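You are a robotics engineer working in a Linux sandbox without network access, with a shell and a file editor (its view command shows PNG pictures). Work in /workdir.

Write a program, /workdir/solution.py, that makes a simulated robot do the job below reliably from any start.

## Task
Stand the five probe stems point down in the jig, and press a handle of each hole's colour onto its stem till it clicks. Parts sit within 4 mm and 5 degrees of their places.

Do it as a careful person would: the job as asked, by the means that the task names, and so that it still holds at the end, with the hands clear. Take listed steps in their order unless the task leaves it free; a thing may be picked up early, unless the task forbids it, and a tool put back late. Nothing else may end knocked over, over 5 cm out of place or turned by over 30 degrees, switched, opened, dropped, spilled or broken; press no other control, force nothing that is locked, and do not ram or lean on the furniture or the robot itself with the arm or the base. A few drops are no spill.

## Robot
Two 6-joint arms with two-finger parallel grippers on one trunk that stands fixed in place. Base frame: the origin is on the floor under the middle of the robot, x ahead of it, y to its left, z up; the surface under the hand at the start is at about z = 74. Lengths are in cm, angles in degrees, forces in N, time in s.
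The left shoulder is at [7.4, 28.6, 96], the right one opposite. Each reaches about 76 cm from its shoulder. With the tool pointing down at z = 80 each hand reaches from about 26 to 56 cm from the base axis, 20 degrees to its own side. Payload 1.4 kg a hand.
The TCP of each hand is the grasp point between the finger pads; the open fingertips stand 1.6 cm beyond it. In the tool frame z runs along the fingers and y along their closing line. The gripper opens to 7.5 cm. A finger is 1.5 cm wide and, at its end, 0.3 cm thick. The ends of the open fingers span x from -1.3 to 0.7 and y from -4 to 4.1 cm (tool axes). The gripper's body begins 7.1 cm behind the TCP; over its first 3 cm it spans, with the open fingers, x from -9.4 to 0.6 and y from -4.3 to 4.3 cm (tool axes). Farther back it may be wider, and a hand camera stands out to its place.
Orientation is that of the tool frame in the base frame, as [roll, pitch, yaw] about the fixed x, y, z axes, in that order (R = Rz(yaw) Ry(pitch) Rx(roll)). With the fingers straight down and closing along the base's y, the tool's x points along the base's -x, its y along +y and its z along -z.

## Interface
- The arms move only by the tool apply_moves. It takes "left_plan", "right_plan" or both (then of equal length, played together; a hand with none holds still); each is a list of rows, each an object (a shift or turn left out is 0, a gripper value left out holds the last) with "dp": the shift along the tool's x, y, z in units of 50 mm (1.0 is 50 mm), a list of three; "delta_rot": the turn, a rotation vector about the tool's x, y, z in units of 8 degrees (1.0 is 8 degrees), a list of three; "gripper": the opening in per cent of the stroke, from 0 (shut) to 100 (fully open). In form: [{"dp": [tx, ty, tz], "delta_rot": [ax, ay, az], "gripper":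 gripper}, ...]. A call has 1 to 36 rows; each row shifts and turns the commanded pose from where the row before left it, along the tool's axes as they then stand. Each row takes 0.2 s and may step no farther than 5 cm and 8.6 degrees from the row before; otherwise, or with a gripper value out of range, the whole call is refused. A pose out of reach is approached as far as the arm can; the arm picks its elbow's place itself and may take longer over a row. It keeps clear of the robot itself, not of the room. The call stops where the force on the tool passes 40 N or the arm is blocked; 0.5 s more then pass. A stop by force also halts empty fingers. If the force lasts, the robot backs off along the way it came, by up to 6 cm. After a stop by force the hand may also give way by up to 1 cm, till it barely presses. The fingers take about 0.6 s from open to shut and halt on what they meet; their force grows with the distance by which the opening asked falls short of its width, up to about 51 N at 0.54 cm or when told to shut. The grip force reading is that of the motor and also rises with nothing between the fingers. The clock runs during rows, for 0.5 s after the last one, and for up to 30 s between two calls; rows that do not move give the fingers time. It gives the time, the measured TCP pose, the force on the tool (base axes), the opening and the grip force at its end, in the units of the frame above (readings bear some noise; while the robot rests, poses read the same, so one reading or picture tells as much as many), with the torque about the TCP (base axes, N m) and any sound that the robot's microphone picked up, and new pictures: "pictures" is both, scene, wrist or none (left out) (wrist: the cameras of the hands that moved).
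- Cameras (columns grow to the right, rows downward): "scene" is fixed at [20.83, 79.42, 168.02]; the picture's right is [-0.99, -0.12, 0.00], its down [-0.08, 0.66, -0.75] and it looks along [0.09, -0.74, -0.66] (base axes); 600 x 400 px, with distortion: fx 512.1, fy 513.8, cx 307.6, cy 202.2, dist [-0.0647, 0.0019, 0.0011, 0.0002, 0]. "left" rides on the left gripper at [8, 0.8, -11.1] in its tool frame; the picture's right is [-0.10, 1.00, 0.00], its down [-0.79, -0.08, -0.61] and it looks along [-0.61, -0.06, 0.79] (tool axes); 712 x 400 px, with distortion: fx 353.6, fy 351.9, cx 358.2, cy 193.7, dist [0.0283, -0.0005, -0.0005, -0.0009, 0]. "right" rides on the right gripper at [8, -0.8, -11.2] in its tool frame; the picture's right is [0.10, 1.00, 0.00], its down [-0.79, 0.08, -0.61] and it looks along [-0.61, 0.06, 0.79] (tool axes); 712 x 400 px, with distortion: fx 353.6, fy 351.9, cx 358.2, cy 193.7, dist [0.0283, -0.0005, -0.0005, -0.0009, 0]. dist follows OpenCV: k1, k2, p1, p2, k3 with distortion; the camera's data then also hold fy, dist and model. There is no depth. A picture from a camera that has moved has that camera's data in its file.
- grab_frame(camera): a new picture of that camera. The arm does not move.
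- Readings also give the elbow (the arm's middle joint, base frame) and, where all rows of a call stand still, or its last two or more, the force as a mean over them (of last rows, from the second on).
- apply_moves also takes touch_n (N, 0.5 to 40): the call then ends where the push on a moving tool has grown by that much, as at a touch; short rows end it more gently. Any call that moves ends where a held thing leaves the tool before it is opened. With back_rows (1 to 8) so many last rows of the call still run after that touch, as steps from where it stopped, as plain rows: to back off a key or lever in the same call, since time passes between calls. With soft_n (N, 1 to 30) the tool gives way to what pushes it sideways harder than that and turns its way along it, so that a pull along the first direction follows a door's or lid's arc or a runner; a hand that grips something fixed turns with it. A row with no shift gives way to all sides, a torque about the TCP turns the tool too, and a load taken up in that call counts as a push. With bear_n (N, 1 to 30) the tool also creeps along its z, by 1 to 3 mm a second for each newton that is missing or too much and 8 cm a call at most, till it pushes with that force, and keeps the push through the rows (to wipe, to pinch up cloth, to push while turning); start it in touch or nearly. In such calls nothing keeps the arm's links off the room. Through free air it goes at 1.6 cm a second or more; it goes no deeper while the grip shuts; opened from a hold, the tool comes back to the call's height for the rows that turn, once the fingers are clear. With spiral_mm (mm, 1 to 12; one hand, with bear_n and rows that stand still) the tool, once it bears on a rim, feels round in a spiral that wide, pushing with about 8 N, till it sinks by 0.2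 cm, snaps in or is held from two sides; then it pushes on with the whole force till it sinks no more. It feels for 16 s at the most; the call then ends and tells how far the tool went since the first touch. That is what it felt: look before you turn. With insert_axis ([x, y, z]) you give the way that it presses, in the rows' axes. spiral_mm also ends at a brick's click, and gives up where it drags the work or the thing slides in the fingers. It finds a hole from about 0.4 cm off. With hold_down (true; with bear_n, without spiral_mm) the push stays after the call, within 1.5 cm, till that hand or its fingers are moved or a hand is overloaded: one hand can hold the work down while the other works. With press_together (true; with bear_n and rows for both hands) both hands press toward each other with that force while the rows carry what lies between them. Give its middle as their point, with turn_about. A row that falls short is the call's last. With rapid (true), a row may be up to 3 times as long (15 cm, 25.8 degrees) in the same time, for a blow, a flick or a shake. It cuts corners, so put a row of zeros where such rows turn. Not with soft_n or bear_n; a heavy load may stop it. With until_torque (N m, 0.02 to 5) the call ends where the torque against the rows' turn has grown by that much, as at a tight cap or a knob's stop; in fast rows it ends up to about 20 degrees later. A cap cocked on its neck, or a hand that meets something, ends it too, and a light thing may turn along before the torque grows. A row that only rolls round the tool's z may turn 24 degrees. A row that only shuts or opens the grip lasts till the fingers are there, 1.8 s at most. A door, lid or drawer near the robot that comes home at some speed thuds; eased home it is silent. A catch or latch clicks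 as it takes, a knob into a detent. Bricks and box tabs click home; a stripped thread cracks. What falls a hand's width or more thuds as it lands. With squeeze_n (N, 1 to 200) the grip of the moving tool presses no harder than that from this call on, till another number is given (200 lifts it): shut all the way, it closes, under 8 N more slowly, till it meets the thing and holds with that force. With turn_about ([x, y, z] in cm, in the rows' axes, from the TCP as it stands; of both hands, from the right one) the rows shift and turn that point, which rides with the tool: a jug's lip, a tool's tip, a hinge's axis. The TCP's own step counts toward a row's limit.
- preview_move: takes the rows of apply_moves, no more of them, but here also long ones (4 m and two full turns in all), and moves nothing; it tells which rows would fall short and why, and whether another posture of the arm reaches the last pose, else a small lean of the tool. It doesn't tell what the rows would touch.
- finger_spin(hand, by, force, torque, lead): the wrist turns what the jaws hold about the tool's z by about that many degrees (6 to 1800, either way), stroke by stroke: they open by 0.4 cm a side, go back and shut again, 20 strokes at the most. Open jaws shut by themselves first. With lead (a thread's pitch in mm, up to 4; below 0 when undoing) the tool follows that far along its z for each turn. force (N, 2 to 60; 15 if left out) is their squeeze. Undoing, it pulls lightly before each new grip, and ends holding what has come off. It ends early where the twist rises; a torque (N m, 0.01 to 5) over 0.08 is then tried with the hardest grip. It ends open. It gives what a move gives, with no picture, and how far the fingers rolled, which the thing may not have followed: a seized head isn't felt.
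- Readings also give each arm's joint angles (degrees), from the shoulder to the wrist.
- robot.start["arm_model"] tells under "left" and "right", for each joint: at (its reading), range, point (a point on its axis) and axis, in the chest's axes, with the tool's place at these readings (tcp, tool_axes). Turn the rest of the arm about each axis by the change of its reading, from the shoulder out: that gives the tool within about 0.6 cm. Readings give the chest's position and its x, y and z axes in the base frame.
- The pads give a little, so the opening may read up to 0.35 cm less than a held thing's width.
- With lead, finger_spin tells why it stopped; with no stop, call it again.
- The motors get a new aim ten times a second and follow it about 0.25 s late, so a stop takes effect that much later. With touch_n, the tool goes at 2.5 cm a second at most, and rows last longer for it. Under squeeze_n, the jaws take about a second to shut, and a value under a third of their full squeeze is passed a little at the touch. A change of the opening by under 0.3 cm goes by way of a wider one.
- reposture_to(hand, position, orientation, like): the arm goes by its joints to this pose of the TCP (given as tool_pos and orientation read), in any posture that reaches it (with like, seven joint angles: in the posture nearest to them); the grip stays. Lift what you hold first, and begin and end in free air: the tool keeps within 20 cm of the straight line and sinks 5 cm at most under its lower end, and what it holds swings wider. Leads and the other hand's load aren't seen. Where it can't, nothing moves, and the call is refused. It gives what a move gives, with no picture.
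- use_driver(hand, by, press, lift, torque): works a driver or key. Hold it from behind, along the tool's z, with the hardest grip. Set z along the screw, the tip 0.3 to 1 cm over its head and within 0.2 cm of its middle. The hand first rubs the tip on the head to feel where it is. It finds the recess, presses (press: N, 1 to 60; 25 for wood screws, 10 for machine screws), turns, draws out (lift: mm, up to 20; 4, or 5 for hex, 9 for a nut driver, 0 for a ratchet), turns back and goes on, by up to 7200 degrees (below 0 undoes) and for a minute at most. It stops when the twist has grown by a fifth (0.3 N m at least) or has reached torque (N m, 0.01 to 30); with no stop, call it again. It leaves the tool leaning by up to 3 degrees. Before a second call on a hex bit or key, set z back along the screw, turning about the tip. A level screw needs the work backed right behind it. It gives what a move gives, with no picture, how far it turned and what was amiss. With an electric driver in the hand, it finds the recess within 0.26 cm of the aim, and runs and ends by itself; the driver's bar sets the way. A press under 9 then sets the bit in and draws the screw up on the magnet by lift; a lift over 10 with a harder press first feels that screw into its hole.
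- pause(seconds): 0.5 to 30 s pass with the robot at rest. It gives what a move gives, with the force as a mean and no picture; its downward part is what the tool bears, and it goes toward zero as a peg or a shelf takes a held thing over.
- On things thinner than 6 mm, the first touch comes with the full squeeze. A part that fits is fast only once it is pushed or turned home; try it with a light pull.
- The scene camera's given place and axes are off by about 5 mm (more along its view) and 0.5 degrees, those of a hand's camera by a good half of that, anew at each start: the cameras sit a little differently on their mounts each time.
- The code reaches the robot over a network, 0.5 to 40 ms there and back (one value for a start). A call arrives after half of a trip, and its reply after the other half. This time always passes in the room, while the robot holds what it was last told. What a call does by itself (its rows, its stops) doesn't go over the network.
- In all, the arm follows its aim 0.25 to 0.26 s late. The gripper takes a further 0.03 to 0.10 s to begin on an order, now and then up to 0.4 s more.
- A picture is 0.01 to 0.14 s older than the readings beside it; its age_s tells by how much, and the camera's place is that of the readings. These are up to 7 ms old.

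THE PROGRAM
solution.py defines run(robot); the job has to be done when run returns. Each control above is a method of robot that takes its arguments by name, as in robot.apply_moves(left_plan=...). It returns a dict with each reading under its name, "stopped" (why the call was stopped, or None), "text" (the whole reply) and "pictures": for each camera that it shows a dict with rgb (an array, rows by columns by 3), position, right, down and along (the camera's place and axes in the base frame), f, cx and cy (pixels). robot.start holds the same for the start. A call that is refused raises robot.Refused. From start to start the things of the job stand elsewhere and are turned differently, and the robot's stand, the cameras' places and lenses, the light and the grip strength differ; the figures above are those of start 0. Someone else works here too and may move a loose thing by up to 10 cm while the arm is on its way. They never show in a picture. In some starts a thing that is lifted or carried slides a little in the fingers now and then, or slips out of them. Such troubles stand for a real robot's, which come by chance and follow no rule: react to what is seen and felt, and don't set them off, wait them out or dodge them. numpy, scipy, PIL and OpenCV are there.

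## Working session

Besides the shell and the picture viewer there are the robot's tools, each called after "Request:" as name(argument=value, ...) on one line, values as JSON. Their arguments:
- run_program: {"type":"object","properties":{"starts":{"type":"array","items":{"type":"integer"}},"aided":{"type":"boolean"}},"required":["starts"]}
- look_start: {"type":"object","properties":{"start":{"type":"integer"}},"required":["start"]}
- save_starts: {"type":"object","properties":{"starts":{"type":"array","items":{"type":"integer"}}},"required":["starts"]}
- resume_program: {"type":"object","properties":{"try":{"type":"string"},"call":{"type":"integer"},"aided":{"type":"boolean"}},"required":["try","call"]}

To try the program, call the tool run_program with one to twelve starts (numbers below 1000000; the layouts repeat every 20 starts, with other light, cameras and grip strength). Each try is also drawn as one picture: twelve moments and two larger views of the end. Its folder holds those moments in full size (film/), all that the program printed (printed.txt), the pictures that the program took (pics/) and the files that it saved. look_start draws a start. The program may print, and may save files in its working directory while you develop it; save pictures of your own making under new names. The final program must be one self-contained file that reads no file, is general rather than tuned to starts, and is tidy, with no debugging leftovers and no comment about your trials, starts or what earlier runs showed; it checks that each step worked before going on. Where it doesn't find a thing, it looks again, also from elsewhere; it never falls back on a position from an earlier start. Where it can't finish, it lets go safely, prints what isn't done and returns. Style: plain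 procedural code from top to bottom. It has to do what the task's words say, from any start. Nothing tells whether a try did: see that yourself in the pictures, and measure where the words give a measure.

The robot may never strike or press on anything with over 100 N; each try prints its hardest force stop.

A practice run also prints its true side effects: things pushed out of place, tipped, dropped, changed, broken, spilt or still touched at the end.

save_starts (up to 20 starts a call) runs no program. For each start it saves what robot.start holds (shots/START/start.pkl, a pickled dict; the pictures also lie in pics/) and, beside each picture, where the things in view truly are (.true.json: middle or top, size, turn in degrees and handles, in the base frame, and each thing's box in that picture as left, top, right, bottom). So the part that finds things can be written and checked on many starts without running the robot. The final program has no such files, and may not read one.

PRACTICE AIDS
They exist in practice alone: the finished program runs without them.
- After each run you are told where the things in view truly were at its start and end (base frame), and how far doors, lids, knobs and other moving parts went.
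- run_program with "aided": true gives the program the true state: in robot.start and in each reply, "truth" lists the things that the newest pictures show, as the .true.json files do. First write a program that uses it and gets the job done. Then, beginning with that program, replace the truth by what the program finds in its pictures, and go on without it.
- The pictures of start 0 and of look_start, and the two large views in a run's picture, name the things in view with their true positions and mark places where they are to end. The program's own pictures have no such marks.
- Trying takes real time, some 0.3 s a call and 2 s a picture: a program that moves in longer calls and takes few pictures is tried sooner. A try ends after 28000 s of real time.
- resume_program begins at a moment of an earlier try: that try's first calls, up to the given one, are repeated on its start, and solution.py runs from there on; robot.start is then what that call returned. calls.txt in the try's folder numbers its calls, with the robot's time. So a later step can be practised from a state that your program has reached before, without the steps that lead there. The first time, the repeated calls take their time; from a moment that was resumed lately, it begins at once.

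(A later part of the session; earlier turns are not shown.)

View /workdir/v/a.png

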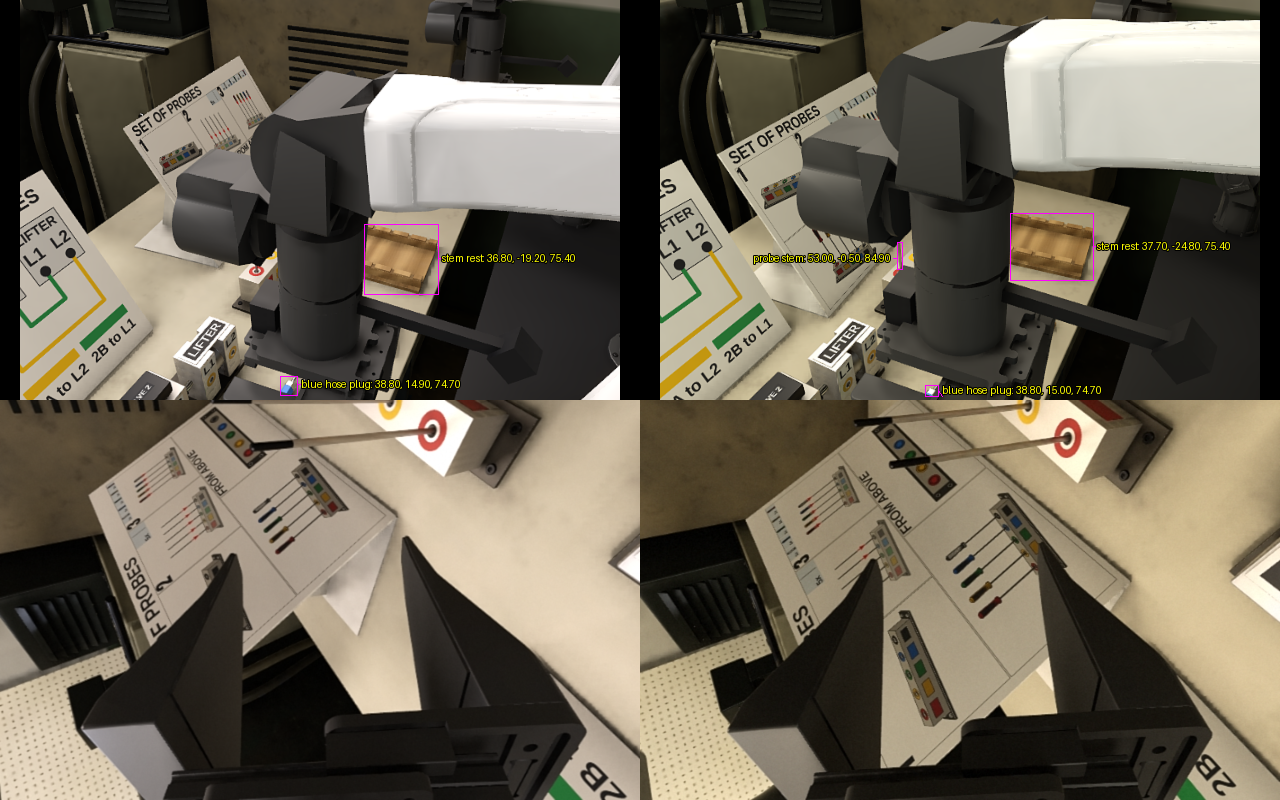

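```bash
cd /workdir && ls && cat build.sh && wc -l src/* && cat dev/full.py && cat src/a_head.py src/b_kin.py src/c_move.py
```

```text
__pycache__
build.sh
dev
pics
runs
shots
solution.py
src
src_v1
src_v2
src_v3
src_v4
start0
v
#!/bin/bash
cd /workdir; cat src/[a-y]_*.py dev/rec.py "$@" > solution.py; python3 -m py_compile solution.py
   54 src/a_head.py
  153 src/b_kin.py
  161 src/c_move.py
  142 src/d_cam.py
  144 src/e_cal.py
  180 src/f_see.py
  286 src/g_pick.py
  269 src/h_fit.py
 1389 total

job = run
def run(robot):
    try:
        job(robot)
    finally:
        dump()
"""Stand five probe stems in the jig and press the matching handle onto each.

Lengths are in cm, angles in degrees. The arms first calibrate themselves on the jig's rings;
every part is then placed by comparing it with its seat in the hand cameras' pictures.
"""
from itertools import product

import cv2
import numpy as np
from scipy.spatial.transform import Rotation

UP = np.array([0.0, 0.0, 1.0])
CIRCLE = np.array([[np.cos(a), np.sin(a), 0] for a in np.radians(np.arange(0, 360, 45))])
SIDE = {'right': 1, 'left': -1}
OTHER = {'right': 'left', 'left': 'right'}
COLOURS = ('red', 'yellow', 'green', 'blue', 'black')

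# The arm: link lengths, joint ranges, play in the gears and the tucked-in posture.
SHOULDER, UPPER_ARM, FOREARM, ELBOW_BEND, WRIST, HAND, CRANK = 2.0, 26.4, 25.23, 13.75, 7.4, 16.62, 4.42
JOINT_RANGE = np.array([[-148, -30, 30, -88, 2, -118], [173, 118, 172, 88, 178, 118]], float)
PLAY = np.array([0.13, 0.05, 0.0, 0.06, 0.08, 0.06])
STIFFNESS = np.radians([80, 80, 80, 10, 10, 10])
FRICTION = np.array([0.3, 0.75, 0.5, 0.7, 0.35, 0.4])
TUCKED = np.array([-4.0, -17.0, 115.0, 82.0, 90.0, 0.0])

# What is calibrated for each arm: six joint offsets, the sag of four joints, the camera's mount.
CAL_USUAL = np.array([0] * 6 + [0.6, 0.4, 0.8, 2.0] + [0] * 6, float)
CAL_SPREAD = np.array([1.5, 1, 1, 2, 2, 2.5] + [0.3, 0.3, 0.4, 0.6] + [0.3] * 6)

# The parts.
TABLE_Z, JIG_Z, HOLE_PITCH, HOLE_DEPTH, RING_RADII = 74.0, 79.4, 4.8, 4.45, (0.72, 1.28)
STEM_LENGTH, STEM_RADIUS, TANG_LENGTH, STEM_REST_Z = 19.9, 0.2, 2.1, 76.6
HANDLE_LENGTH, HANDLE_RADIUS, HANDLE_REST_Z, BORE_DEPTH = 6.6, 0.9, 75.7, 2.45
OPEN_GAP, WIDE_GAP = 3.0, 7.5
DETOUR = 150
STEM_OUTLINE = np.array([[0, 1.5, STEM_LENGTH], [0.04, STEM_RADIUS, STEM_RADIUS]])
HANDLE_OUTLINE = np.array([[0, 0.15, 0.6, 0.9, 2.0, 3.8, 6.0, HANDLE_LENGTH], [0.85, 0.98, 0.98, 0.77, 0.78, 0.9, 0.9, 0.6]])

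# Boxes that the arms keep out of, around the jig's middle: (back, right, front, left, top).
KEEP_OUT = np.array([[-30, -45, 60, 80, 77], [-2.1, -12.3, 2.1, 12.3, JIG_Z], [-5.3, 23.7, 4, 70, 83],
                     [7, -45, 60, 80, 82], [11, -45, 60, 80, 92], [15, -45, 60, 80, 102], [-20, -99, 60, -42.5, 126]])
BODY = np.array([-40, -99, 15, 99, 85])

arms = {}
world = {}


class Stuck(Exception):
    """A step could not be done."""


class OutOfReach(Exception):
    """No hand can take a part as it lies."""


# ---------------------------------------------------------------- geometry

def unit(v):
    v = np.asarray(v, float)
    return v / np.linalg.norm(v, axis=-1, keepdims=True)


def heading(degrees):
    a = np.radians(degrees)
    return np.stack([np.cos(a), np.sin(a), 0 * a], -1)


def mix(a, b, degrees):
    """Direction a turned towards the perpendicular direction b."""
    t = np.radians(degrees)[..., None]
    return np.cos(t) * a + np.sin(t) * b


def turn(rotvec):
    return Rotation.from_rotvec(rotvec, degrees=True).as_matrix()


def turn_vector(R):
    return Rotation.from_matrix(R).as_rotvec(degrees=True)


def frame(z, x):
    z, x = np.broadcast_arrays(unit(z), x)
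    x = unit(x - z * np.sum(x * z, -1, keepdims=True))
    return np.stack([x, np.cross(z, x), z], -1)


def chain(hand, q):
    """TCP, tool axes, joint places and joint axes for joint angles q (any leading shape)."""
    s = SIDE[hand]
    ahead = heading(s * q[..., 0])
    across = np.cross(UP, ahead)
    pitch = q[..., 1] + q[..., 2] + q[..., 3]
    shoulder = np.array([6, -30 * s, 96]) + SHOULDER * ahead
    elbow = shoulder + UPPER_ARM * mix(UP, ahead, q[..., 1])
    wrist = elbow + FOREARM * mix(UP, ahead, q[..., 1] + q[..., 2] - ELBOW_BEND)
    cross = wrist + WRIST * mix(UP, ahead, pitch)
    z = mix(mix(UP, ahead, pitch), across, s * (90 - q[..., 4]))
    under = mix(UP, ahead, pitch + 90)
    x = mix(under, np.cross(z, under), s * q[..., 5])
    return (cross + HAND * z + CRANK * x, np.stack([x, np.cross(z, x), z], -1),
            np.stack([shoulder, elbow, wrist, cross], -2), np.stack([across, across, across, s * under], -2))


def fk(hand, q):
    return chain(hand, q)[:2]


def ik(hand, p, R):
    """Joint angles for a tool pose; NaN where it lies too far away."""
    s = SIDE[hand]
    x, z = R[..., 0], R[..., 2]
    cross = p - HAND * z - CRANK * x - [6, -30 * s, 96]
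    swing = np.degrees(np.arctan2(cross[..., 1], cross[..., 0]))
    ahead = heading(swing)
    pitch = (np.degrees(np.arctan2(np.sum(z * ahead, -1), z[..., 2])) + 45) % 360 - 45
    yaw = np.degrees(np.arcsin(np.clip(np.sum(z * np.cross(UP, ahead), -1), -1, 1)))
    under = mix(UP, ahead, pitch + 90)
    roll = np.degrees(np.arctan2(np.sum(np.cross(under, x) * z, -1), np.sum(under * x, -1)))
    wrist = cross - WRIST * mix(UP, ahead, pitch)
    out, high = np.sum(wrist * ahead, -1) - SHOULDER, wrist[..., 2]
    cos = (out ** 2 + high ** 2 - UPPER_ARM ** 2 - FOREARM ** 2) / (2 * UPPER_ARM * FOREARM)
    bend = np.arccos(np.where(abs(cos) < 1, cos, np.nan))
    lift = np.degrees(np.arctan2(out, high) - np.arctan2(FOREARM * np.sin(bend), UPPER_ARM + FOREARM * np.cos(bend)))
    elbow = np.degrees(bend) + ELBOW_BEND
    return np.stack([s * swing, lift, elbow, pitch - lift - elbow, 90 - s * yaw, s * roll], -1)


def joint_margin(q):
    return np.nan_to_num(np.minimum(q - JOINT_RANGE[0], JOINT_RANGE[1] - q).min(-1), nan=-99)


def joint_error(hand, q, cal):
    """How far the links stand from the motors' readings: fixed offsets and sag under the hand's weight."""
    p, R, places, axes = chain(hand, q)
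    lever = (p + R @ [-CRANK, 0, -12])[..., None, :] - places
    load = -np.cross(axes, lever)[..., 2] / 30
    sag = cal[..., 6:10] * load
    return cal[..., :6] + np.pad(sag, [(0, 0)] * (sag.ndim - 1) + [(1, 1)])


def motor_angles(hand, p, R):
    """The readings at which the tool truly has this pose."""
    links = ik(hand, np.asarray(p, float), R)
    return links - joint_error(hand, links - arms[hand]['cal'][:6], arms[hand]['cal'])


def link_angles(hand, q):
    return q + joint_error(hand, q, arms[hand]['cal'])


def tool_pose(hand):
    """Where the tool truly is."""
    arm = arms[hand]
    return fk(hand, link_angles(hand, arm['q']) + arm['play'])


def balls(hand, q, bare=False):
    """Balls (centres, radii) that cover the arm, the hand and what it holds; bare: the hand just opened."""
    arm = arms[hand]
    p, R, places, axes = chain(hand, link_angles(hand, q))
    half = (OPEN_GAP if bare else arm['gap']) / 2
    own = [(x, s * (half + y), z, r) for s in (1, -1) for x, y, z, r in
           ((-0.3, 0, 0.7, 0.9), (-0.6, 0.2, -1.5, 1.25), (-2.6, 0, -2, 1.2), (-0.8, 0.6, -4, 1.6), (-4, 0.3, -4.5, 1.8),
            (-1.2, 1, -7.5, 2.3), (-7.4, 0.5, -8.3, 2.2))]
    own += [(x, y, -8.4, 1.75) for x in np.linspace(-8.6, -0.2, 5) for y in (3.2, -3.2)]
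    own += [(-CRANK, 0, -12.5, 3.4), (-CRANK, 0, -17, 3.6), (3.5, 0, -11.7, 1.5), (8.6, 0, -12, 2.0)]
    if arm['holds'] and not bare:
        part = arm['holds']
        own += [(*(part['end'] + k * part['axis']), part['radius'] + 0.2) for k in np.linspace(0, part['length'], 14)]
    own = np.array(own)
    elbow, wrist, cross = (places[..., k, :] for k in (1, 2, 3))
    limbs = [elbow + k * (wrist - elbow) for k in (0, 0.25, 0.5, 0.75, 1)] + [cross - SIDE[hand] * 4.5 * axes[..., 3, :]]
    centres = np.concatenate([p[..., None, :] + own[:, :3] @ np.swapaxes(R, -1, -2), np.stack(limbs, -2)], -2)
    return centres, np.r_[own[:, 3], 5, 4, 4, 4, 4.2, 3.6]


def probes(spare=None):
    """What stands in the jig, as (foot, height of the top, radius); the hole spare is left out."""
    top = JIG_Z - HOLE_DEPTH + STEM_LENGTH
    return [(hole['at'], top + hole['capped'] * (HANDLE_LENGTH - BORE_DEPTH), 1.2 if hole['capped'] else 0.45)
            for hole in world['holes'] if hole['filled'] and hole is not spare]


def from_jig(points):
    """Points as seen from the table under the jig's middle, with y along its row of holes."""
    return (points - np.r_[world['jig'][:2], 0]) @ turn((world['jig'][3] - 90) * UP)


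def obstacles(spare=None):
    """Boxes with rounded edges around the jig, the table first: (back, right, front, left, top, rounding)."""
    boxes = np.vstack([KEEP_OUT, BODY - np.r_[world['jig'][:2], world['jig'][:2], 0]])
    poles = [np.r_[np.tile(from_jig(at)[:2], 2), top - radius / 2, radius] for at, top, radius in probes(spare)]
    return np.vstack([np.c_[boxes, 0 * boxes[:, 0]], *poles])


def clearance(hand, q, other_q=None, boxes=None):
    """The least distance of the arm from the obstacles and the other arm; with boxes, of the bare hand from these."""
    centres, radii = balls(hand, q, boxes is not None)
    boxes = obstacles() if boxes is None else boxes
    c = from_jig(centres)[..., None, :]
    outside = np.maximum(np.maximum(np.c_[boxes[:, :2], 0 * boxes[:, 0]] - c, c - boxes[:, 2:5]), 0)
    room = (np.linalg.norm(outside, axis=-1) - boxes[:, 5]).min(-1)
    others, sizes = balls(OTHER[hand], arms[OTHER[hand]]['q'] if other_q is None else other_q)
    margin = np.where((radii > 3)[:, None] | (sizes > 3), 4.5, 1.5)
    apart = (np.linalg.norm(centres[..., None, :] - others, axis=-1) - sizes - margin).min(-1)
    return np.nan_to_num((np.minimum(room, apart) - radii).min(-1), nan=-99)

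# ---------------------------------------------------------------- moving

def take_readings(reply):
    for hand, arm in arms.items():
        R = Rotation.from_euler('xyz', reply[hand + '_orientation'], degrees=True).as_matrix()
        q = ik(hand, np.array(reply[hand + '_tool_pos'], float), R)
        if np.isnan(q).any():
            q = np.delete(reply[hand + '_joint angles'], 2)
        arm['play'] = np.clip(arm['play'] - (q - arm.get('q', q)), -PLAY, PLAY)
        arm.update(q=q, gap=reply[hand + '_finger_gap'], force=np.array(reply[hand + '_ft_force']))
    world['snapped'] |= any(sound in str(reply.get('heard')) for sound in ('snap', 'click'))
    return reply


def order(control, **arguments):
    """Call one of the robot's controls and take the readings that it gives."""
    try:
        return take_readings(getattr(world['robot'], control)(**arguments))
    except world['robot'].Refused as refusal:
        raise Stuck('%s was refused (%s)' % (control, refusal))


def check_holds():
    """Notice a part that has left the fingers, and note where to look for it."""
    for hand, arm in arms.items():
        if arm['holds'] and arm['gap'] < 0.3 * arm['holds']['radius']:
            world['dropped'], arm['holds'] = arm['holds']['name'], None
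            world['likely'][world['dropped']] = tool_pose(hand)[0][:2]
            raise Stuck('the part slipped out of the %s hand' % hand)


def send(hand, postures, rest=1, gap=None):
    """Play motor angles as rows, one posture a row, with some rows at rest behind them."""
    arm = arms[hand]
    p, R = fk(hand, np.vstack([arm['aim'], *postures]))
    rows = [{'dp': (R[k].T @ (p[k + 1] - p[k]) / 5).tolist(), 'delta_rot': (turn_vector(R[k].T @ R[k + 1]) / 8).tolist()}
            for k in range(len(postures))] + [{'dp': [0, 0, 0]} for _ in range(rest)]
    if gap is not None:
        rows[0]['gripper'] = float(np.clip(gap / 7.5 * 100, 0, 100))
    for first in range(0, len(rows), 36):
        reply = order('apply_moves', **{hand + '_plan': rows[first:first + 36]})
        if reply['stopped']:
            for each in arms.values():
                each['aim'] = each['q']
            if arm['holds']:
                order('apply_moves', **{hand + '_plan': [{'gripper': 0}] * 3})
            break
        if 'out of reach' in reply['text']:
            arm['aim'] = arm['q']
            order('reposture_to', hand=hand, position=reply[hand + '_tool_pos'], orientation=reply[hand + '_orientation'],
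                  like=reply[hand + '_joint angles'])
            raise Stuck('the %s arm cannot go on' % hand)
    else:
        arm['aim'] = postures[-1] if len(postures) else arm['aim']
    check_holds()
    return reply


def between(hand, start, end, step=3.0):
    """Postures from start to end, close enough together for one row each."""
    p, R = fk(hand, np.linspace(start, end, 21))
    turns = np.linalg.norm(turn_vector(np.swapaxes(R[:-1], 1, 2) @ R[1:]), axis=1)
    longest = max(np.linalg.norm(np.diff(p, axis=0), axis=1).max() / step, turns.max() / (2.4 * step))
    return np.linspace(start, end, int(20 * longest) + 2)[1:]


def route(hand, start, goal):
    """Corners of a free way from one posture to another."""
    def free(a, b):
        path = np.linspace(a, b, int(abs(b - a).max() / 2.5) + 2)
        from_ends = np.minimum(abs(path - start).max(1) / 8 + at_ends[0], abs(path - goal).max(1) / 8 + at_ends[1])
        return (clearance(hand, path) >= np.minimum(2.0, from_ends - 0.3)).all()

    at_ends = clearance(hand, np.array([start, goal]))
    if free(start, goal):
        return [goal]
    rng = np.random.default_rng(0)
    vias = start + rng.uniform(0, 1, (900, 1)) * (goal - start) + rng.normal(size=(900, 6)) * rng.uniform(3, 30, (900, 1))
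    vias = vias[(joint_margin(vias) > 5) & (clearance(hand, vias) > 2.5)]
    vias = vias[np.argsort(np.linalg.norm(vias - start, axis=1) + np.linalg.norm(vias - goal, axis=1))][:150]
    leaving, arriving = [], []
    for via in vias:
        out, home = free(start, via), free(via, goal)
        if out and home:
            return [via, goal]
        leaving += [via] * int(out)
        arriving += [via] * int(home)
    for first in leaving[:10]:
        for second in arriving[:10]:
            if free(first, second):
                return [first, second, goal]
    raise Stuck('no free way for the %s arm' % hand)


def travel(hand, goal, checked=True):
    """Go to a posture through free air."""
    arm = arms[hand]
    if joint_margin(goal) < 0:
        raise Stuck('a pose is out of reach of the %s arm' % hand)
    if max(abs(arm['aim'] - goal).max(), abs(arm['q'] - goal).max() - 7) < 0.1:
        return
    for _ in range(3):
        corners = [arm['aim']] + (route(hand, arm['q'], goal) if checked else [goal])
        reply = send(hand, np.vstack([between(hand, a, b) for a, b in zip(corners, corners[1:])]), 2)
        if abs(arm['q'] - goal).max() < 7 and not reply['stopped']:
            return
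        send(hand, [], 3)
    raise Stuck('the %s arm does not get where it is sent' % hand)


def glide(hand, p, R, step=1.0, load=None):
    """Go straight to a true pose, keeping the lead that the command has over the soft arm.

    In free air the lead is made to overcome the joints' friction; in touch, load is added to it.
    """
    arm = arms[hand]
    p0, R0 = tool_pose(hand)
    spin = turn_vector(R0.T @ R)
    n = int(max(np.linalg.norm(p - p0) / step, np.linalg.norm(spin) / (2 * step))) + 1
    share = np.arange(1, n + 1)[:, None] / n
    path = motor_angles(hand, p0 + share * (p - p0), R0 @ turn(share * spin))
    lead = arm['aim'] - arm['q']
    if load is None:
        wanted = path[-1] - arm['q'] - arm['play']
        way = np.sign(wanted) * (abs(wanted) > 0.12)
        lead = np.clip(np.where(way, way * np.maximum(way * lead, FRICTION), lead), -2.5, 2.5)
    else:
        lead = lead + load
    path += lead - arm['play']
    if joint_margin(path).min() < 0:
        raise Stuck('a pose is out of reach of the %s arm' % hand)
    return send(hand, np.vstack([between(hand, arm['aim'], path[0], 1.5), path[1:]]))


def lead_for(hand, force, point):
    """The lead of the command that makes the soft joints push with this force at a point of the tool."""
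    p, R = fk(hand, arms[hand]['q'] + np.vstack([np.zeros(6), 0.01 * np.eye(6)]))
    places = (p + R @ point) / 100
    return (places[1:] - places[0]) @ force / np.radians(0.01) / STIFFNESS


def relax(hand):
    """Take the command back to where the arm stands, so that it stops pushing."""
    return send(hand, between(hand, arms[hand]['aim'], arms[hand]['q'], 1.0))


def withdraw(hand, back, up):
    """Draw the hand back and up from the work, tipping it if the arm needs that."""
    p, R = tool_pose(hand)
    for share, tip in ((1, 0), (1, 10), (1, -10), (0.6, 0), (0.6, 15), (0.6, -15)):
        goal = p - share * back * R[:, 2] + up * UP, turn(tip * R[:, 1]) @ R
        if joint_margin(motor_angles(hand, *goal)) > 3:
            return glide(hand, *goal)
    raise Stuck('the %s hand cannot draw back' % hand)


def set_gap(hand, gap):
    if abs(arms[hand]['gap'] - gap) > 0.2:
        send(hand, [], 3, gap)
```

```bash
cd /workdir && cat src/d_cam.py src/e_cal.py src/f_see.py
```

```text
# ---------------------------------------------------------------- cameras

def camera_pose(shot, cal):
    """The true place and axes of a hand camera for one calibration or a stack of them."""
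    hand, q = shot['hand'], shot['q']
    p0, R0 = fk(hand, q)
    p, R = fk(hand, q + shot['play'] + joint_error(hand, q, cal))
    mount = R0.T @ (shot['read_at'] - p0) + cal[..., 10:13]
    return p + (R @ mount[..., None])[..., 0], R @ turn(cal[..., 13:16]) @ R0.T @ shot['read_axes']


def look(hand, empty=None):
    """A picture from a hand's camera, with the camera's true pose and a mask of what the hands leave free.

    empty is an earlier picture from the same place, taken before the other hand brought its part.
    """
    picture = world['robot'].grab_frame(camera=hand)['pictures'][hand]
    arm = arms[hand]
    shot = {'hand': hand, 'q': arm['q'], 'play': arm['play'], 'gap': arm['gap'], 'rgb': picture['rgb'].astype(np.float32),
            'focal': np.array([picture['f'], picture['fy']]), 'centre': np.array([picture['cx'], picture['cy']]),
            'dist': np.array(picture['dist'], float), 'read_at': np.array(picture['position'], float),
            'read_axes': np.column_stack([picture['right'], picture['down'], picture['along']])}
    shot['at'], shot['axes'] = camera_pose(shot, arm['cal'])
    shot['free'] = np.ones(shot['rgb'].shape[:2], np.float32)
    shot['free'][-30:] = 0
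    hide_hand(shot, hand)
    p, R = tool_pose(hand)
    arm['view'] = dict(shot, free=shot['free'].copy(), mount=(R.T @ (shot['at'] - p), R.T @ shot['axes']))
    shot['white'] = empty['white'] if empty else np.percentile(shot['rgb'].max(-1)[shot['free'] > 0], 80)
    shot['empty'] = empty
    hide_hand(shot, OTHER[hand])
    return shot


def hide(shot, corners):
    """Mask what a convex body covers in a picture."""
    if ((corners - shot['at']) @ shot['axes'][:, 2]).min() > 1:
        hull = cv2.convexHull(project(shot, corners).round().astype(np.int32))
        cv2.fillConvexPoly(shot['free'], hull, 0)
        cv2.polylines(shot['free'], [hull], True, 0, 6)


def hide_probes(shot, spare=None):
    """Mask the probes that stand in the jig."""
    for at, top, radius in probes(spare):
        hide(shot, np.vstack([at + 0.3 * CIRCLE, np.r_[at[:2], top] + 0.5 * CIRCLE]))
        hide(shot, np.vstack([np.r_[at[:2], z] + radius * CIRCLE for z in (top - HANDLE_LENGTH, top)]))
    return shot


def hide_hand(shot, hand):
    """Mask the two fingers and the gripper's body."""
    p, R = tool_pose(hand)
    finger = np.array([(0.8, 0, 1.7), (0.8, 0.4, 1.7), (-1.3, 0, 1.7), (-1.3, 0.4, 1.7), (0.9, 2.9, -6.5), (0.9, 0, -7.1),
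                       (-9.4, 0, -7.1), (0.9, 2.9, -7.5)]) + [0, arms[hand]['gap'] / 2, 0]
    body = np.array([(x, y, z) for x in (0.9, -9.4) for y in (-5.2, 5.2) for z in (-6.7, -7.5)])
    for corners in (finger, finger * [1, -1, 1], body):
        hide(shot, p + corners @ R.T)


def project(shot, points, pose=None):
    at, axes = pose or (shot['at'], shot['axes'])
    c = (points - at) @ axes
    x, y = (np.clip(c[..., k] / np.maximum(c[..., 2], 0.1), -2, 2) for k in (0, 1))
    k1, k2, p1, p2, k3 = shot['dist']
    r2 = x * x + y * y
    radial = 1 + r2 * (k1 + r2 * (k2 + r2 * k3))
    bent = [x * radial + 2 * p1 * x * y + p2 * (r2 + 2 * x * x), y * radial + 2 * p2 * x * y + p1 * (r2 + 2 * y * y)]
    return np.stack(bent, -1) * shot['focal'] + shot['centre']


def sample(shot, points):
    """Colours at a grid of points in space, and whether the camera sees them past its own hand."""
    uv = project(shot, points).astype(np.float32)
    flat = uv.reshape(-1, uv.shape[-2], 2)
    colours = cv2.remap(shot['rgb'], flat, None, cv2.INTER_LINEAR, borderMode=cv2.BORDER_REPLICATE)
    seen = cv2.remap(shot['free'], flat, None, cv2.INTER_NEAREST)
    return colours.reshape(points.shape), seen.reshape(points.shape[:-1]) > 0


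def plan_grid(middle, half_x, half_y, cell):
    """Points of a level grid, by x and y."""
    x, y = np.meshgrid(np.arange(-half_x, half_x + cell / 2, cell), np.arange(-half_y, half_y + cell / 2, cell), indexing='ij')
    return np.stack([x, y, 0 * x], -1) + middle


def peaks(score, least, apart):
    """Indices of the local maxima of a map, best first."""
    found = np.argwhere((score >= cv2.dilate(score, np.ones((apart, apart), np.uint8))) & (score > least))
    return found[np.argsort(-score[tuple(found.T)])]


def vertex(before, top, after):
    """Offset of a parabola's top from the middle one of three samples."""
    return np.clip((after - before) / (2 * np.maximum(2 * top - before - after, 1e-6)), -1, 1)


def viewing_poses(hand, target, headings, dips, distances, rolls=(0,), aside=20, other_q=None):
    """Reachable, free postures in which the camera sees the target `aside` degrees off the fingers' direction."""
    choice = np.stack(np.meshgrid(headings, dips, distances, rolls, indexing='ij'), -1).reshape(-1, 4).astype(float)
    sight = mix(heading(choice[:, 0]), -UP, choice[:, 1])
    below = mix(heading(choice[:, 0]), -UP, choice[:, 1] + 90)
    below = mix(below, np.cross(sight, below), choice[:, 3])
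    R = frame(mix(sight, below, np.float64(aside)), below)
    q = motor_angles(hand, target - choice[:, 2:3] * sight - R @ [8, 0, -11.1], R)
    good = joint_margin(q) > 5
    good[good] = clearance(hand, q[good], other_q) > 2.5
    return q[good], choice[good]


def watching_postures(hand, hole, points, sight, partners):
    """Postures from which the camera sees these points over a hole, best first, with their headings.

    sight is the heading to look along; partners are the postures that the other arm goes through.
    """
    found = [viewing_poses(hand, points.mean(0), sight + np.arange(-40, 41, 10), (22, 30, 38, 46), (20, 24, 28, 33), np.arange(-105, 106, 15), aside, partners[0])
             for aside in (16, 22, 36)]
    q, choice = (np.vstack(column) for column in zip(*found))
    for partner in partners:
        free = clearance(hand, q, partner) > 2
        q, choice = q[free], choice[free]
    if not len(q):
        raise Stuck('the %s hand cannot watch the work' % hand)
    view = arms[hand]['view']
    p, R = fk(hand, link_angles(hand, q))
    at = (p + R @ view['mount'][0])[:, None]
    uv = project(view, points, (at, R @ view['mount'][1])).astype(np.float32)
    seen = cv2.remap(cv2.erode(view['free'], np.ones((25, 25)), borderValue=0), uv, None, cv2.INTER_NEAREST)
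    centres, radii = balls(OTHER[hand], partners[0], True)
    blocks = [np.c_[centres, radii - 0.5][radii > 1.5]]
    for foot, top, radius in probes(hole):
        blocks += [np.r_[foot[:2], z, 0.6 + (radius if z > top - HANDLE_LENGTH else 0.2)] for z in np.arange(top, JIG_Z, -1.2)]
    blocks = np.vstack(blocks)
    rays = (points - at)[:, :, None]
    nearest = np.clip(np.sum((blocks[:, :3] - at[:, None]) * rays, -1) / np.sum(rays ** 2, -1), 0, 1)[..., None] * rays + at[:, None]
    seen *= (np.linalg.norm(nearest - blocks[:, :3], axis=-1) > blocks[:, 3]).all(-1)
    cost = (40 * (1 - seen.mean(1)) + abs(choice[:, 0] - sight) / 5 + abs(choice[:, 1] - 38) / 3 + choice[:, 2] / 2
            + abs(q - arms[hand]['q']).max(1) / 30 + np.maximum(15 - joint_margin(q), 0) / 2)
    order = np.argsort(cost)
    print('   watch', hand, len(q), 'sight', sight, choice[order[0]], 'seen %.2f' % seen.mean(1)[order[0]], q[order[0]])  #D
    return q[order], choice[order, 0]

# ---------------------------------------------------------------- the jig and the calibration

def colour_name(rgb):
    """Name of a colour given as a share of white."""
    if np.ptp(rgb) < 0.13:
        return 'black'
    hue = np.degrees(np.arctan2(np.sqrt(3) * (rgb[1] - rgb[2]), 2 * rgb[0] - rgb[1] - rgb[2]))
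    return COLOURS[int(np.argmin(abs((hue - np.array([0, 47, 135, 215]) + 180) % 360 - 180)))]


def find_rings(shot, middle, half_x, half_y):
    """Coloured rings at the height of the jig's top, as (colour, place)."""
    cell = 0.08
    grid = plan_grid(np.r_[middle[:2], JIG_Z], half_x, half_y, cell)
    view, seen = sample(shot, grid)
    radius = np.linalg.norm(plan_grid(np.zeros(3), 1.6, 1.6, cell), axis=-1)
    window = ((radius > 0.55) & (radius < 1.6)).astype(np.float32)
    band = np.clip(0.5 + np.minimum(radius - RING_RADII[0], RING_RADII[1] - radius) / 0.2, 0, 1)
    pattern = (window * (np.average(band, weights=window) - band)).astype(np.float32)
    low = view.min(-1) / 255
    spread = cv2.filter2D(low * low, -1, window) - cv2.filter2D(low, -1, window) ** 2 / window.sum()
    score = cv2.filter2D(low, -1, pattern) / np.linalg.norm(pattern) / np.sqrt(np.maximum(spread, 0) + 0.02 ** 2 * window.sum())
    whole = cv2.erode(seen.astype(np.uint8), (radius < 1.55).astype(np.uint8), borderValue=0) > 0
    whole[:21], whole[-21:], whole[:, :21], whole[:, -21:] = False, False, False, False
    rings = []
    for i, j in peaks(score, 0.6, 21):
        if whole[i, j]:
            patch = view[i - 20:i + 21, j - 20:j + 21]
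            white = np.median(patch[(radius > 1.45) & (radius < 1.7)], axis=0)
            shift = [vertex(*score[i - 1:i + 2, j]), vertex(*score[i, j - 1:j + 2]), 0]
            rings.append((colour_name(np.median(patch[band > 0.9], axis=0) / np.maximum(white, 1)), grid[i, j] + cell * np.array(shift)))
    return rings


def find_jig():
    """Look over the bench till five rings of different colours show in an even row."""
    for hand, x, y in (('right', 50, -5), ('right', 55, -12), ('right', 45, 2), ('left', 50, 0), ('left', 55, 12), ('right', 45, -20)):
        sight = unit([0.62, -0.05 * SIDE[hand], -0.78])
        R = frame(mix(sight, np.cross(np.cross(UP, sight), sight), np.float64(20)), -heading(0.0))
        goal = motor_angles(hand, np.array([x, y, JIG_Z]) - 36 * sight - R @ [8, 0, -11.1], R)
        if joint_margin(goal) < 2:
            continue
        travel(hand, goal, checked=False)
        shot = look(hand)
        rings = find_rings(shot, np.array([x, y]), 16, 32)
        for _, first in rings:
            for _, last in rings:
                if abs(np.linalg.norm(last - first) / (4 * HOLE_PITCH) - 1) < 0.15 and last[1] > first[1]:
                    row = [min(rings, key=lambda ring: np.linalg.norm(ring[1] - at)) for at in np.linspace(first, last, 5)]
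                    even = np.linalg.norm(np.array([at for _, at in row]) - np.linspace(first, last, 5), axis=1).max() < 0.6
                    if even and sorted(name for name, _ in row) == sorted(COLOURS):
                        world['jig'] = np.r_[(first + last) / 2, np.degrees(np.arctan2(*(last - first)[1::-1]))]
                        world['holes'] = [{'colour': name, 'at': at, 'filled': False, 'capped': False, 'clicked': False} for name, at in row]
                        note_rings(shot, row)
                        return hand
        travel(hand, TUCKED, checked=False)
    raise Stuck('the jig is not to be seen')


def hole_places(jig):
    return jig[..., None, :3] + HOLE_PITCH * np.arange(-2, 3)[:, None] * heading(jig[..., None, 3])


def note_rings(shot, rings):
    """Keep those rings of a picture that fit the jig as a group, and calibrate anew."""
    index = {hole['colour']: k for k, hole in enumerate(world['holes'])}
    off = np.array([at - world['holes'][index[name]]['at'] for name, at in rings]).reshape(-1, 3)
    apart = np.linalg.norm(off[:, None] - off, axis=-1)
    if len(rings) > 1:
        group = apart[np.argmax((apart < 1.6).sum(1))] < 1.6
        chosen = {index[name]: at for (name, at), good in list(zip(rings, group))[::-1] if good}
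        if len(chosen) > 1:
            record = {key: value for key, value in shot.items() if key not in ('rgb', 'free')}
            world['sightings'].append((record, list(chosen), project(shot, np.array(list(chosen.values())))))
            calibrate()


def calibrate():
    """Fit both arms' errors and the jig's place to all sightings of the rings."""
    n = len(CAL_USUAL)
    usual = np.r_[CAL_USUAL, CAL_USUAL, world['jig'][:2], JIG_Z, world['jig'][3]]
    spread = np.r_[CAL_SPREAD, CAL_SPREAD, 10, 10, 0.08, 20]
    x = np.r_[arms['right']['cal'], arms['left']['cal'], world['jig']]
    nudges = np.vstack([np.zeros(n + 4), 1e-3 * np.eye(n + 4)])
    for round_ in range(4):
        H, g = np.diag(spread ** -2.0), (usual - x) / spread ** 2
        for shot, which, pixels in world['sightings']:
            used = np.r_[np.arange(n) + n * (shot['hand'] == 'left'), 2 * n:2 * n + 4]
            trial = x[used] + nudges
            at, axes = camera_pose(shot, trial[:, :n])
            uv = project(shot, hole_places(trial[:, n:])[:, which], (at[:, None], axes)).reshape(len(trial), -1)
            J, miss = (uv[1:] - uv[0]).T / 1e-3, pixels.ravel() - uv[0]
            weight = np.linalg.inv(0.06 ** 2 * J[:, :6] @ J[:, :6].T + 0.2 ** 2 * np.eye(len(miss)))
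            if round_ > 1:
                weight /= 1 + miss @ weight @ miss / (4 * len(miss))
            H[np.ix_(used, used)] += J.T @ weight @ J
            g[used] += J.T @ weight @ miss
        x = x + np.linalg.solve(H, g)
    arms['right']['cal'], arms['left']['cal'], world['jig'] = x[:n], x[n:2 * n], x[2 * n:]
    for hole, at in zip(world['holes'], hole_places(world['jig'])):
        hole['at'] = at


def survey_jig(hand, count=12):
    """Show the rings to a hand's camera from postures as unlike each other as can be."""
    headings = -SIDE[hand] * np.arange(-90, 51, 14)
    options = np.vstack([viewing_poses(hand, hole['at'], headings, (30, 42, 55, 68, 80), (20, 26, 33), np.arange(-90, 91, 30))[0]
                         for hole in world['holes'][1:4]])
    options = options[(clearance(hand, options) > 4.5) & (abs(options[:, 4] - 90) < 55)]
    if len(options) < count:
        raise Stuck('the %s hand cannot look at the jig' % hand)
    chosen = [options[np.argmin(np.linalg.norm(options - np.median(options, axis=0), axis=1))]]
    while len(chosen) < count:
        unlike = np.linalg.norm((options[:, None] - np.array(chosen)) * [1.5, 1.5, 1, 1, 1.3, 0.6], axis=-1).min(1)
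        chosen.append(options[np.argmax(unlike)])
    goal = chosen.pop(0)
    while goal is not None:
        try:
            travel(hand, goal)
        except Stuck as trouble:
            print('One view of the jig is left out: %s.' % trouble)
        shot = look(hand)
        note_rings(shot, find_rings(shot, world['jig'], 9, 18))
        goal = chosen.pop(int(np.argmin([abs(q - goal).max() for q in chosen]))) if chosen else None
    if sum(shot['hand'] == hand for shot, _, _ in world['sightings']) < count // 2:
        raise Stuck('the %s camera sees too little of the jig' % hand)


def begin(robot):
    """Tuck the arms in, find the jig and calibrate both arms on it."""
    world.update(robot=robot, holes=[], sightings=[], seen=[], likely={}, cradles={}, failed=[], dropped=None, snapped=False)
    for hand in SIDE:
        arms[hand] = {'cal': CAL_USUAL.copy(), 'play': np.zeros(6), 'holds': None}
    take_readings(robot.start)
    for hand in ('left', 'right'):
        arms[hand]['aim'] = arms[hand]['q']
        travel(hand, np.r_[arms[hand]['q'][0], TUCKED[1:]], checked=False)
        travel(hand, TUCKED, checked=False)
    first = find_jig()
    for hand in (first, OTHER[first]):
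        survey_jig(hand)
        travel(hand, TUCKED)

# ---------------------------------------------------------------- seeing the parts

def new_part(name, end, axis):
    """A stem, or the handle of a colour: its point or bore, and its axis from there to the other end."""
    outline = STEM_OUTLINE if name == 'stem' else HANDLE_OUTLINE
    return {'name': name, 'end': np.array(end, float), 'axis': unit(axis), 'outline': outline,
            'length': outline[0, -1], 'radius': outline[1].max()}


def along(part, distance):
    return part['end'] + np.asarray(distance, float)[..., None] * part['axis']


def middle_of(part):
    return along(part, part['length'] / 2)


def likeness(shot, grid, name, cell):
    """How much each point of a grid looks like the part, and whether it is seen.

    A stem stands out thinly and has a dark tang, a handle has its colour; what the empty scene shows too does not count.
    """
    view, seen = sample(shot, grid)
    log = np.log(view + 12)
    red, green, blue = np.moveaxis(log, -1, 0)
    if name == 'stem':
        off = log - (cv2.medianBlur((log * 45).astype(np.uint8), int(0.7 / cell) * 2 + 1) + 0.5) / 45
        layers = [np.linalg.norm(off, axis=-1) / 0.5, -off.max(-1) / 0.9]
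    else:
        layers = [{'red': (red - np.maximum(green, blue) - 0.5) / 0.5,
                   'yellow': np.minimum((green - blue - 0.55) / 0.5, (green - red + 0.55) / 0.2),
                   'green': (green - np.maximum(red, blue) - 0.05) / 0.4,
                   'blue': np.minimum((blue - red - 0.1) / 0.7, (blue - green + 0.05) / 0.2),
                   'black': np.minimum((0.62 - view.max(-1) / shot['white']) / 0.3, (0.9 - np.ptp(log, axis=-1)) / 0.5)}[name]]
    if shot['empty']:
        before, known = sample(shot['empty'], grid)
        change = np.linalg.norm(cv2.GaussianBlur(log - np.log(before + 12), (0, 0), 1), axis=-1)
        layers = [np.minimum(layer, (change - 0.08) / 0.25 + 2 * ~known) for layer in layers]
    return np.clip(layers, 0, 1), seen


def slopes(layers, blur):
    smooth = [cv2.GaussianBlur(layer.astype(np.float32), (0, 0), blur) for layer in layers]
    return np.stack([slope for layer in smooth for slope in np.gradient(layer)], -1)


def match(shot, part, slack, slide, swing):
    """Lay the part's outline onto one picture, up to slack across, slide along and swing degrees off the guess.

    Returns the part as it seems to lie, the direction across it, the stretch of it that shows and how well it fits.
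    """
    cell, half = 0.04, part['length'] / 2
    middle = middle_of(part)
    across = unit(np.cross(part['axis'], middle - shot['at']))
    plane = np.array([part['axis'], across])
    inner = np.ceil(np.array([half + 4 * part['radius'], part['radius'] + 0.3]) / cell).astype(int)
    search = np.ceil(np.array([slide, slack]) / cell).astype(int) + 1
    outer = inner + search + [10, int((half + 1) * np.radians(swing) / cell) + 20]
    layers, seen = likeness(shot, middle + plan_grid(np.zeros(3), *(outer * cell), cell)[..., :2] @ plane, part['name'], cell)
    seen = cv2.erode(seen.astype(np.float32), np.ones((5, 5)))
    found = slopes(layers, 1.2) * seen[..., None]

    s, t = np.arange(-inner[0], inner[0] + 1) * cell + half, np.arange(-inner[1], inner[1] + 1) * cell
    discs = np.linspace(0, part['length'], int(part['length'] / cell))
    rays = along(part, discs) - shot['at']
    slant = np.linalg.norm(np.cross(rays, part['axis']), axis=1) / np.maximum(abs(rays @ part['axis']), 0.3)
    widths = np.sqrt(np.maximum(np.interp(discs, *part['outline']) ** 2 - (np.maximum(abs(s[:, None] - discs) - cell, 0) * slant) ** 2, 0))
    pieces = [widths.max(1)] + [widths[:, discs > STEM_LENGTH - TANG_LENGTH].max(1) for _ in range(part['name'] == 'stem')]
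    model = slopes([np.clip((w[:, None] - abs(t)) / cell + 0.5, 0, 1) * (w[:, None] > 0) for w in pieces], 1.6)
    model[..., 2:] *= 2

    def turned(image, angle):
        M = cv2.getRotationMatrix2D((float(outer[1]), float(outer[0])), -angle, 1)
        M[:, 2] -= (outer - inner - search)[::-1]
        return cv2.warpAffine(image, M, tuple(int(n) for n in 2 * (inner + search)[::-1] + 1))

    step = np.degrees(0.07 / half)
    angles = step * np.arange(-int(swing / step) - 1, int(swing / step) + 2)
    energy = (model ** 2).sum(-1)
    score = np.array([cv2.matchTemplate(turned(found, angle), model, cv2.TM_CCORR)
                      - 0.3 * cv2.matchTemplate(turned(seen, angle), energy, cv2.TM_CCORR) for angle in angles])
    a, i, j = np.array(np.unravel_index(np.argmax(score[1:-1, 1:-1, 1:-1]), np.array(score.shape) - 2)) + 1
    angle = angles[a] + step * vertex(*score[a - 1:a + 2, i, j])
    shift = cell * (np.array([i + vertex(*score[a, i - 1:i + 2, j]), j + vertex(*score[a, i, j - 1:j + 2])]) - search)
    plane = np.array([mix(*plane, angle), mix(*plane, angle + 90)])
    shows = turned(seen, angles[a])[i:i + len(s), j:j + len(t)]
    power = (model ** 2 * shows[..., None]).sum(1)
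    stretch = s[power[:, 1] > 0.3 * np.median((model[..., 1] ** 2).sum(1))]
    agree = (turned(found, angles[a])[i:i + len(s), j:j + len(t)] * model).sum(1)
    ends = np.average(np.clip(s, 0, part['length']), weights=power[:, ::2].sum(1) + 1e-9)
    return {'part': new_part(part['name'], middle + (shift - [half, 0]) @ plane, plane[0]), 'across': plane[1],
            'stretch': (stretch[0], stretch[-1]) if len(stretch) else (0, 0), 'ends': ends,
            'end_share': power[:, ::2].sum() / (model[..., ::2] ** 2).sum(), 'share': power.sum() / energy.sum(),
            'end_fit': agree[:, -2].sum() / (power[:, -2].sum() + 0.1 * (model[..., -2] ** 2).sum()),
            'fit': (score[a, i, j] + 0.3 * power.sum()) / (power.sum() + 0.05 * energy.sum())}


def flipped(part):
    return new_part(part['name'], along(part, part['length']), -part['axis'])


def at_height(part, eye, z):
    """The level part at the height z that looks the same from the point eye."""
    rays = along(part, [0, part['length']]) - eye
    ends = eye + rays * (z - eye[2]) / rays[:, 2:]
    return new_part(part['name'], ends.mean(0) - part['length'] / 2 * unit(ends[1] - ends[0]), ends[1] - ends[0])


def spot(shot, name, z):
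    """Parts of one kind that lie at about the height z, from one picture; the best fit comes first."""
    cell = 0.1
    grid = plan_grid(np.r_[shot['at'][:2], z], 36, 36, cell)
    layers, seen = likeness(shot, grid, name, cell)
    seen &= (np.linalg.norm(grid - shot['at'], axis=-1) < 1.6 * (shot['at'][2] - z)) & (grid[..., 0] < world['jig'][0] + 10)
    like = (layers[0] * seen).astype(np.float32)
    guesses = []
    if name == 'stem':
        lines = cv2.HoughLinesP((like > 0.6).astype(np.uint8), 1, np.pi / 360, 100, minLineLength=130, maxLineGap=20)
        for j0, i0, j1, i1 in [] if lines is None else lines.reshape(-1, 4):
            guesses.append(((grid[i0, j0] + grid[i1, j1]) / 2, unit(grid[i1, j1] - grid[i0, j0])))
    else:
        window, axes = plan_grid(np.zeros(3), 4.4, 4.4, cell), heading(np.arange(0.0, 180, 10))
        scores = []
        for axis in axes:
            out = np.maximum(abs(window @ axis) - HANDLE_LENGTH / 2, abs(window @ np.cross(UP, axis)) - HANDLE_RADIUS)
            inside, around = out < -0.1, (out > 0.25) & (out < 0.8)
            scores.append(cv2.filter2D(like, -1, (inside / inside.sum() - around / around.sum()).astype(np.float32)))
        guesses = [(grid[i, j], axes[np.argmax(np.array(scores)[:, i, j])]) for i, j in peaks(np.max(scores, axis=0), 0.5, 31)[:4]]
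    found, tried = [], []
    for middle, axis in guesses:
        if not any(np.linalg.norm(np.cross(middle - at, way)) < 0.7 and abs(axis @ way) > 0.99 for at, way in tried):
            tried.append((middle, axis))
            guess = new_part(name, middle, axis)
            guess['end'] = along(guess, -guess['length'] / 2)
            reach = (0.4, 4.5, 2.5) if name == 'stem' else (0.5, 0.8, 9)
            best = max((match(shot, part, *reach) for part in (guess, flipped(guess))), key=lambda m: m['fit'] * m['share'])
            found.append(dict(best, part=at_height(best['part'], shot['at'], z)))
    return sorted(found, key=lambda m: -m['fit'] * m['share'])


def locate(shots, part, reach, shift, tilt, axes=np.eye(3)):
    """The part's place from several pictures, and the matches that were used.

    reach is how far to search; shift and tilt tell how far the guess may be off along the given axes.
    """
    guess, length = part, part['length']
    for limits in (reach, (0.2, 0.3, np.degrees(0.25 / length))):
        matches = [(shot, match(shot, part, *limits)) for shot in shots]
        matches = [(shot, m) for shot, m in matches if m['fit'] > 0.2 and m['share'] > 0.12]
        rows = [np.r_[way, way] / 2 / spread for way, spread in zip(axes.T, shift)]
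        rows += [np.r_[-way, way] / (length * np.radians(spread)) for way, spread in zip(axes.T, tilt)]
        rows.append(np.r_[-part['axis'], part['axis']] / 0.01)
        aims = [0] * 6 + [length * (1 - part['axis'] @ guess['axis']) / 0.01]
        for shot, m in matches:
            lengthwise = unit(np.cross(m['across'], along(m['part'], m['ends']) - shot['at']))
            for s, way in ((m['stretch'][0], m['across'] / 0.04), (m['stretch'][1], m['across'] / 0.04),
                           (m['ends'], lengthwise * np.sqrt(m['end_share']) / 0.1)):
                rows.append(np.r_[(1 - s / length) * way, s / length * way])
                aims.append(way @ (along(m['part'], s) - along(guess, s)))
        ends = along(guess, [0, length]) + np.linalg.lstsq(np.array(rows), np.array(aims), rcond=None)[0].reshape(2, 3)
        part = new_part(part['name'], ends[0], ends[1] - ends[0])
    return part, [dict(m, hand=shot['hand']) for shot, m in matches]


def carried(part, p, R):
    """A part given in the tool's frame, in the base frame."""
    return dict(part, end=p + R @ part['end'], axis=R @ part['axis'])


def in_tool(part, p, R):
    return dict(part, end=R.T @ (part['end'] - p), axis=R.T @ part['axis'])


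def anchor(shot):
    """Shift a picture's camera so that the rings in it lie where the jig's holes are."""
    places = {hole['colour']: hole['at'] for hole in world['holes']}
    off = [at - places[name] for name, at in find_rings(shot, world['jig'], 5, 14) if np.linalg.norm(at - places[name]) < 0.7]
    shot['shift'] = np.median(off, axis=0) if off else shot['empty']['shift'] if shot['empty'] else 0
    shot['at'] = shot['at'] - shot['shift']
    return shot
```

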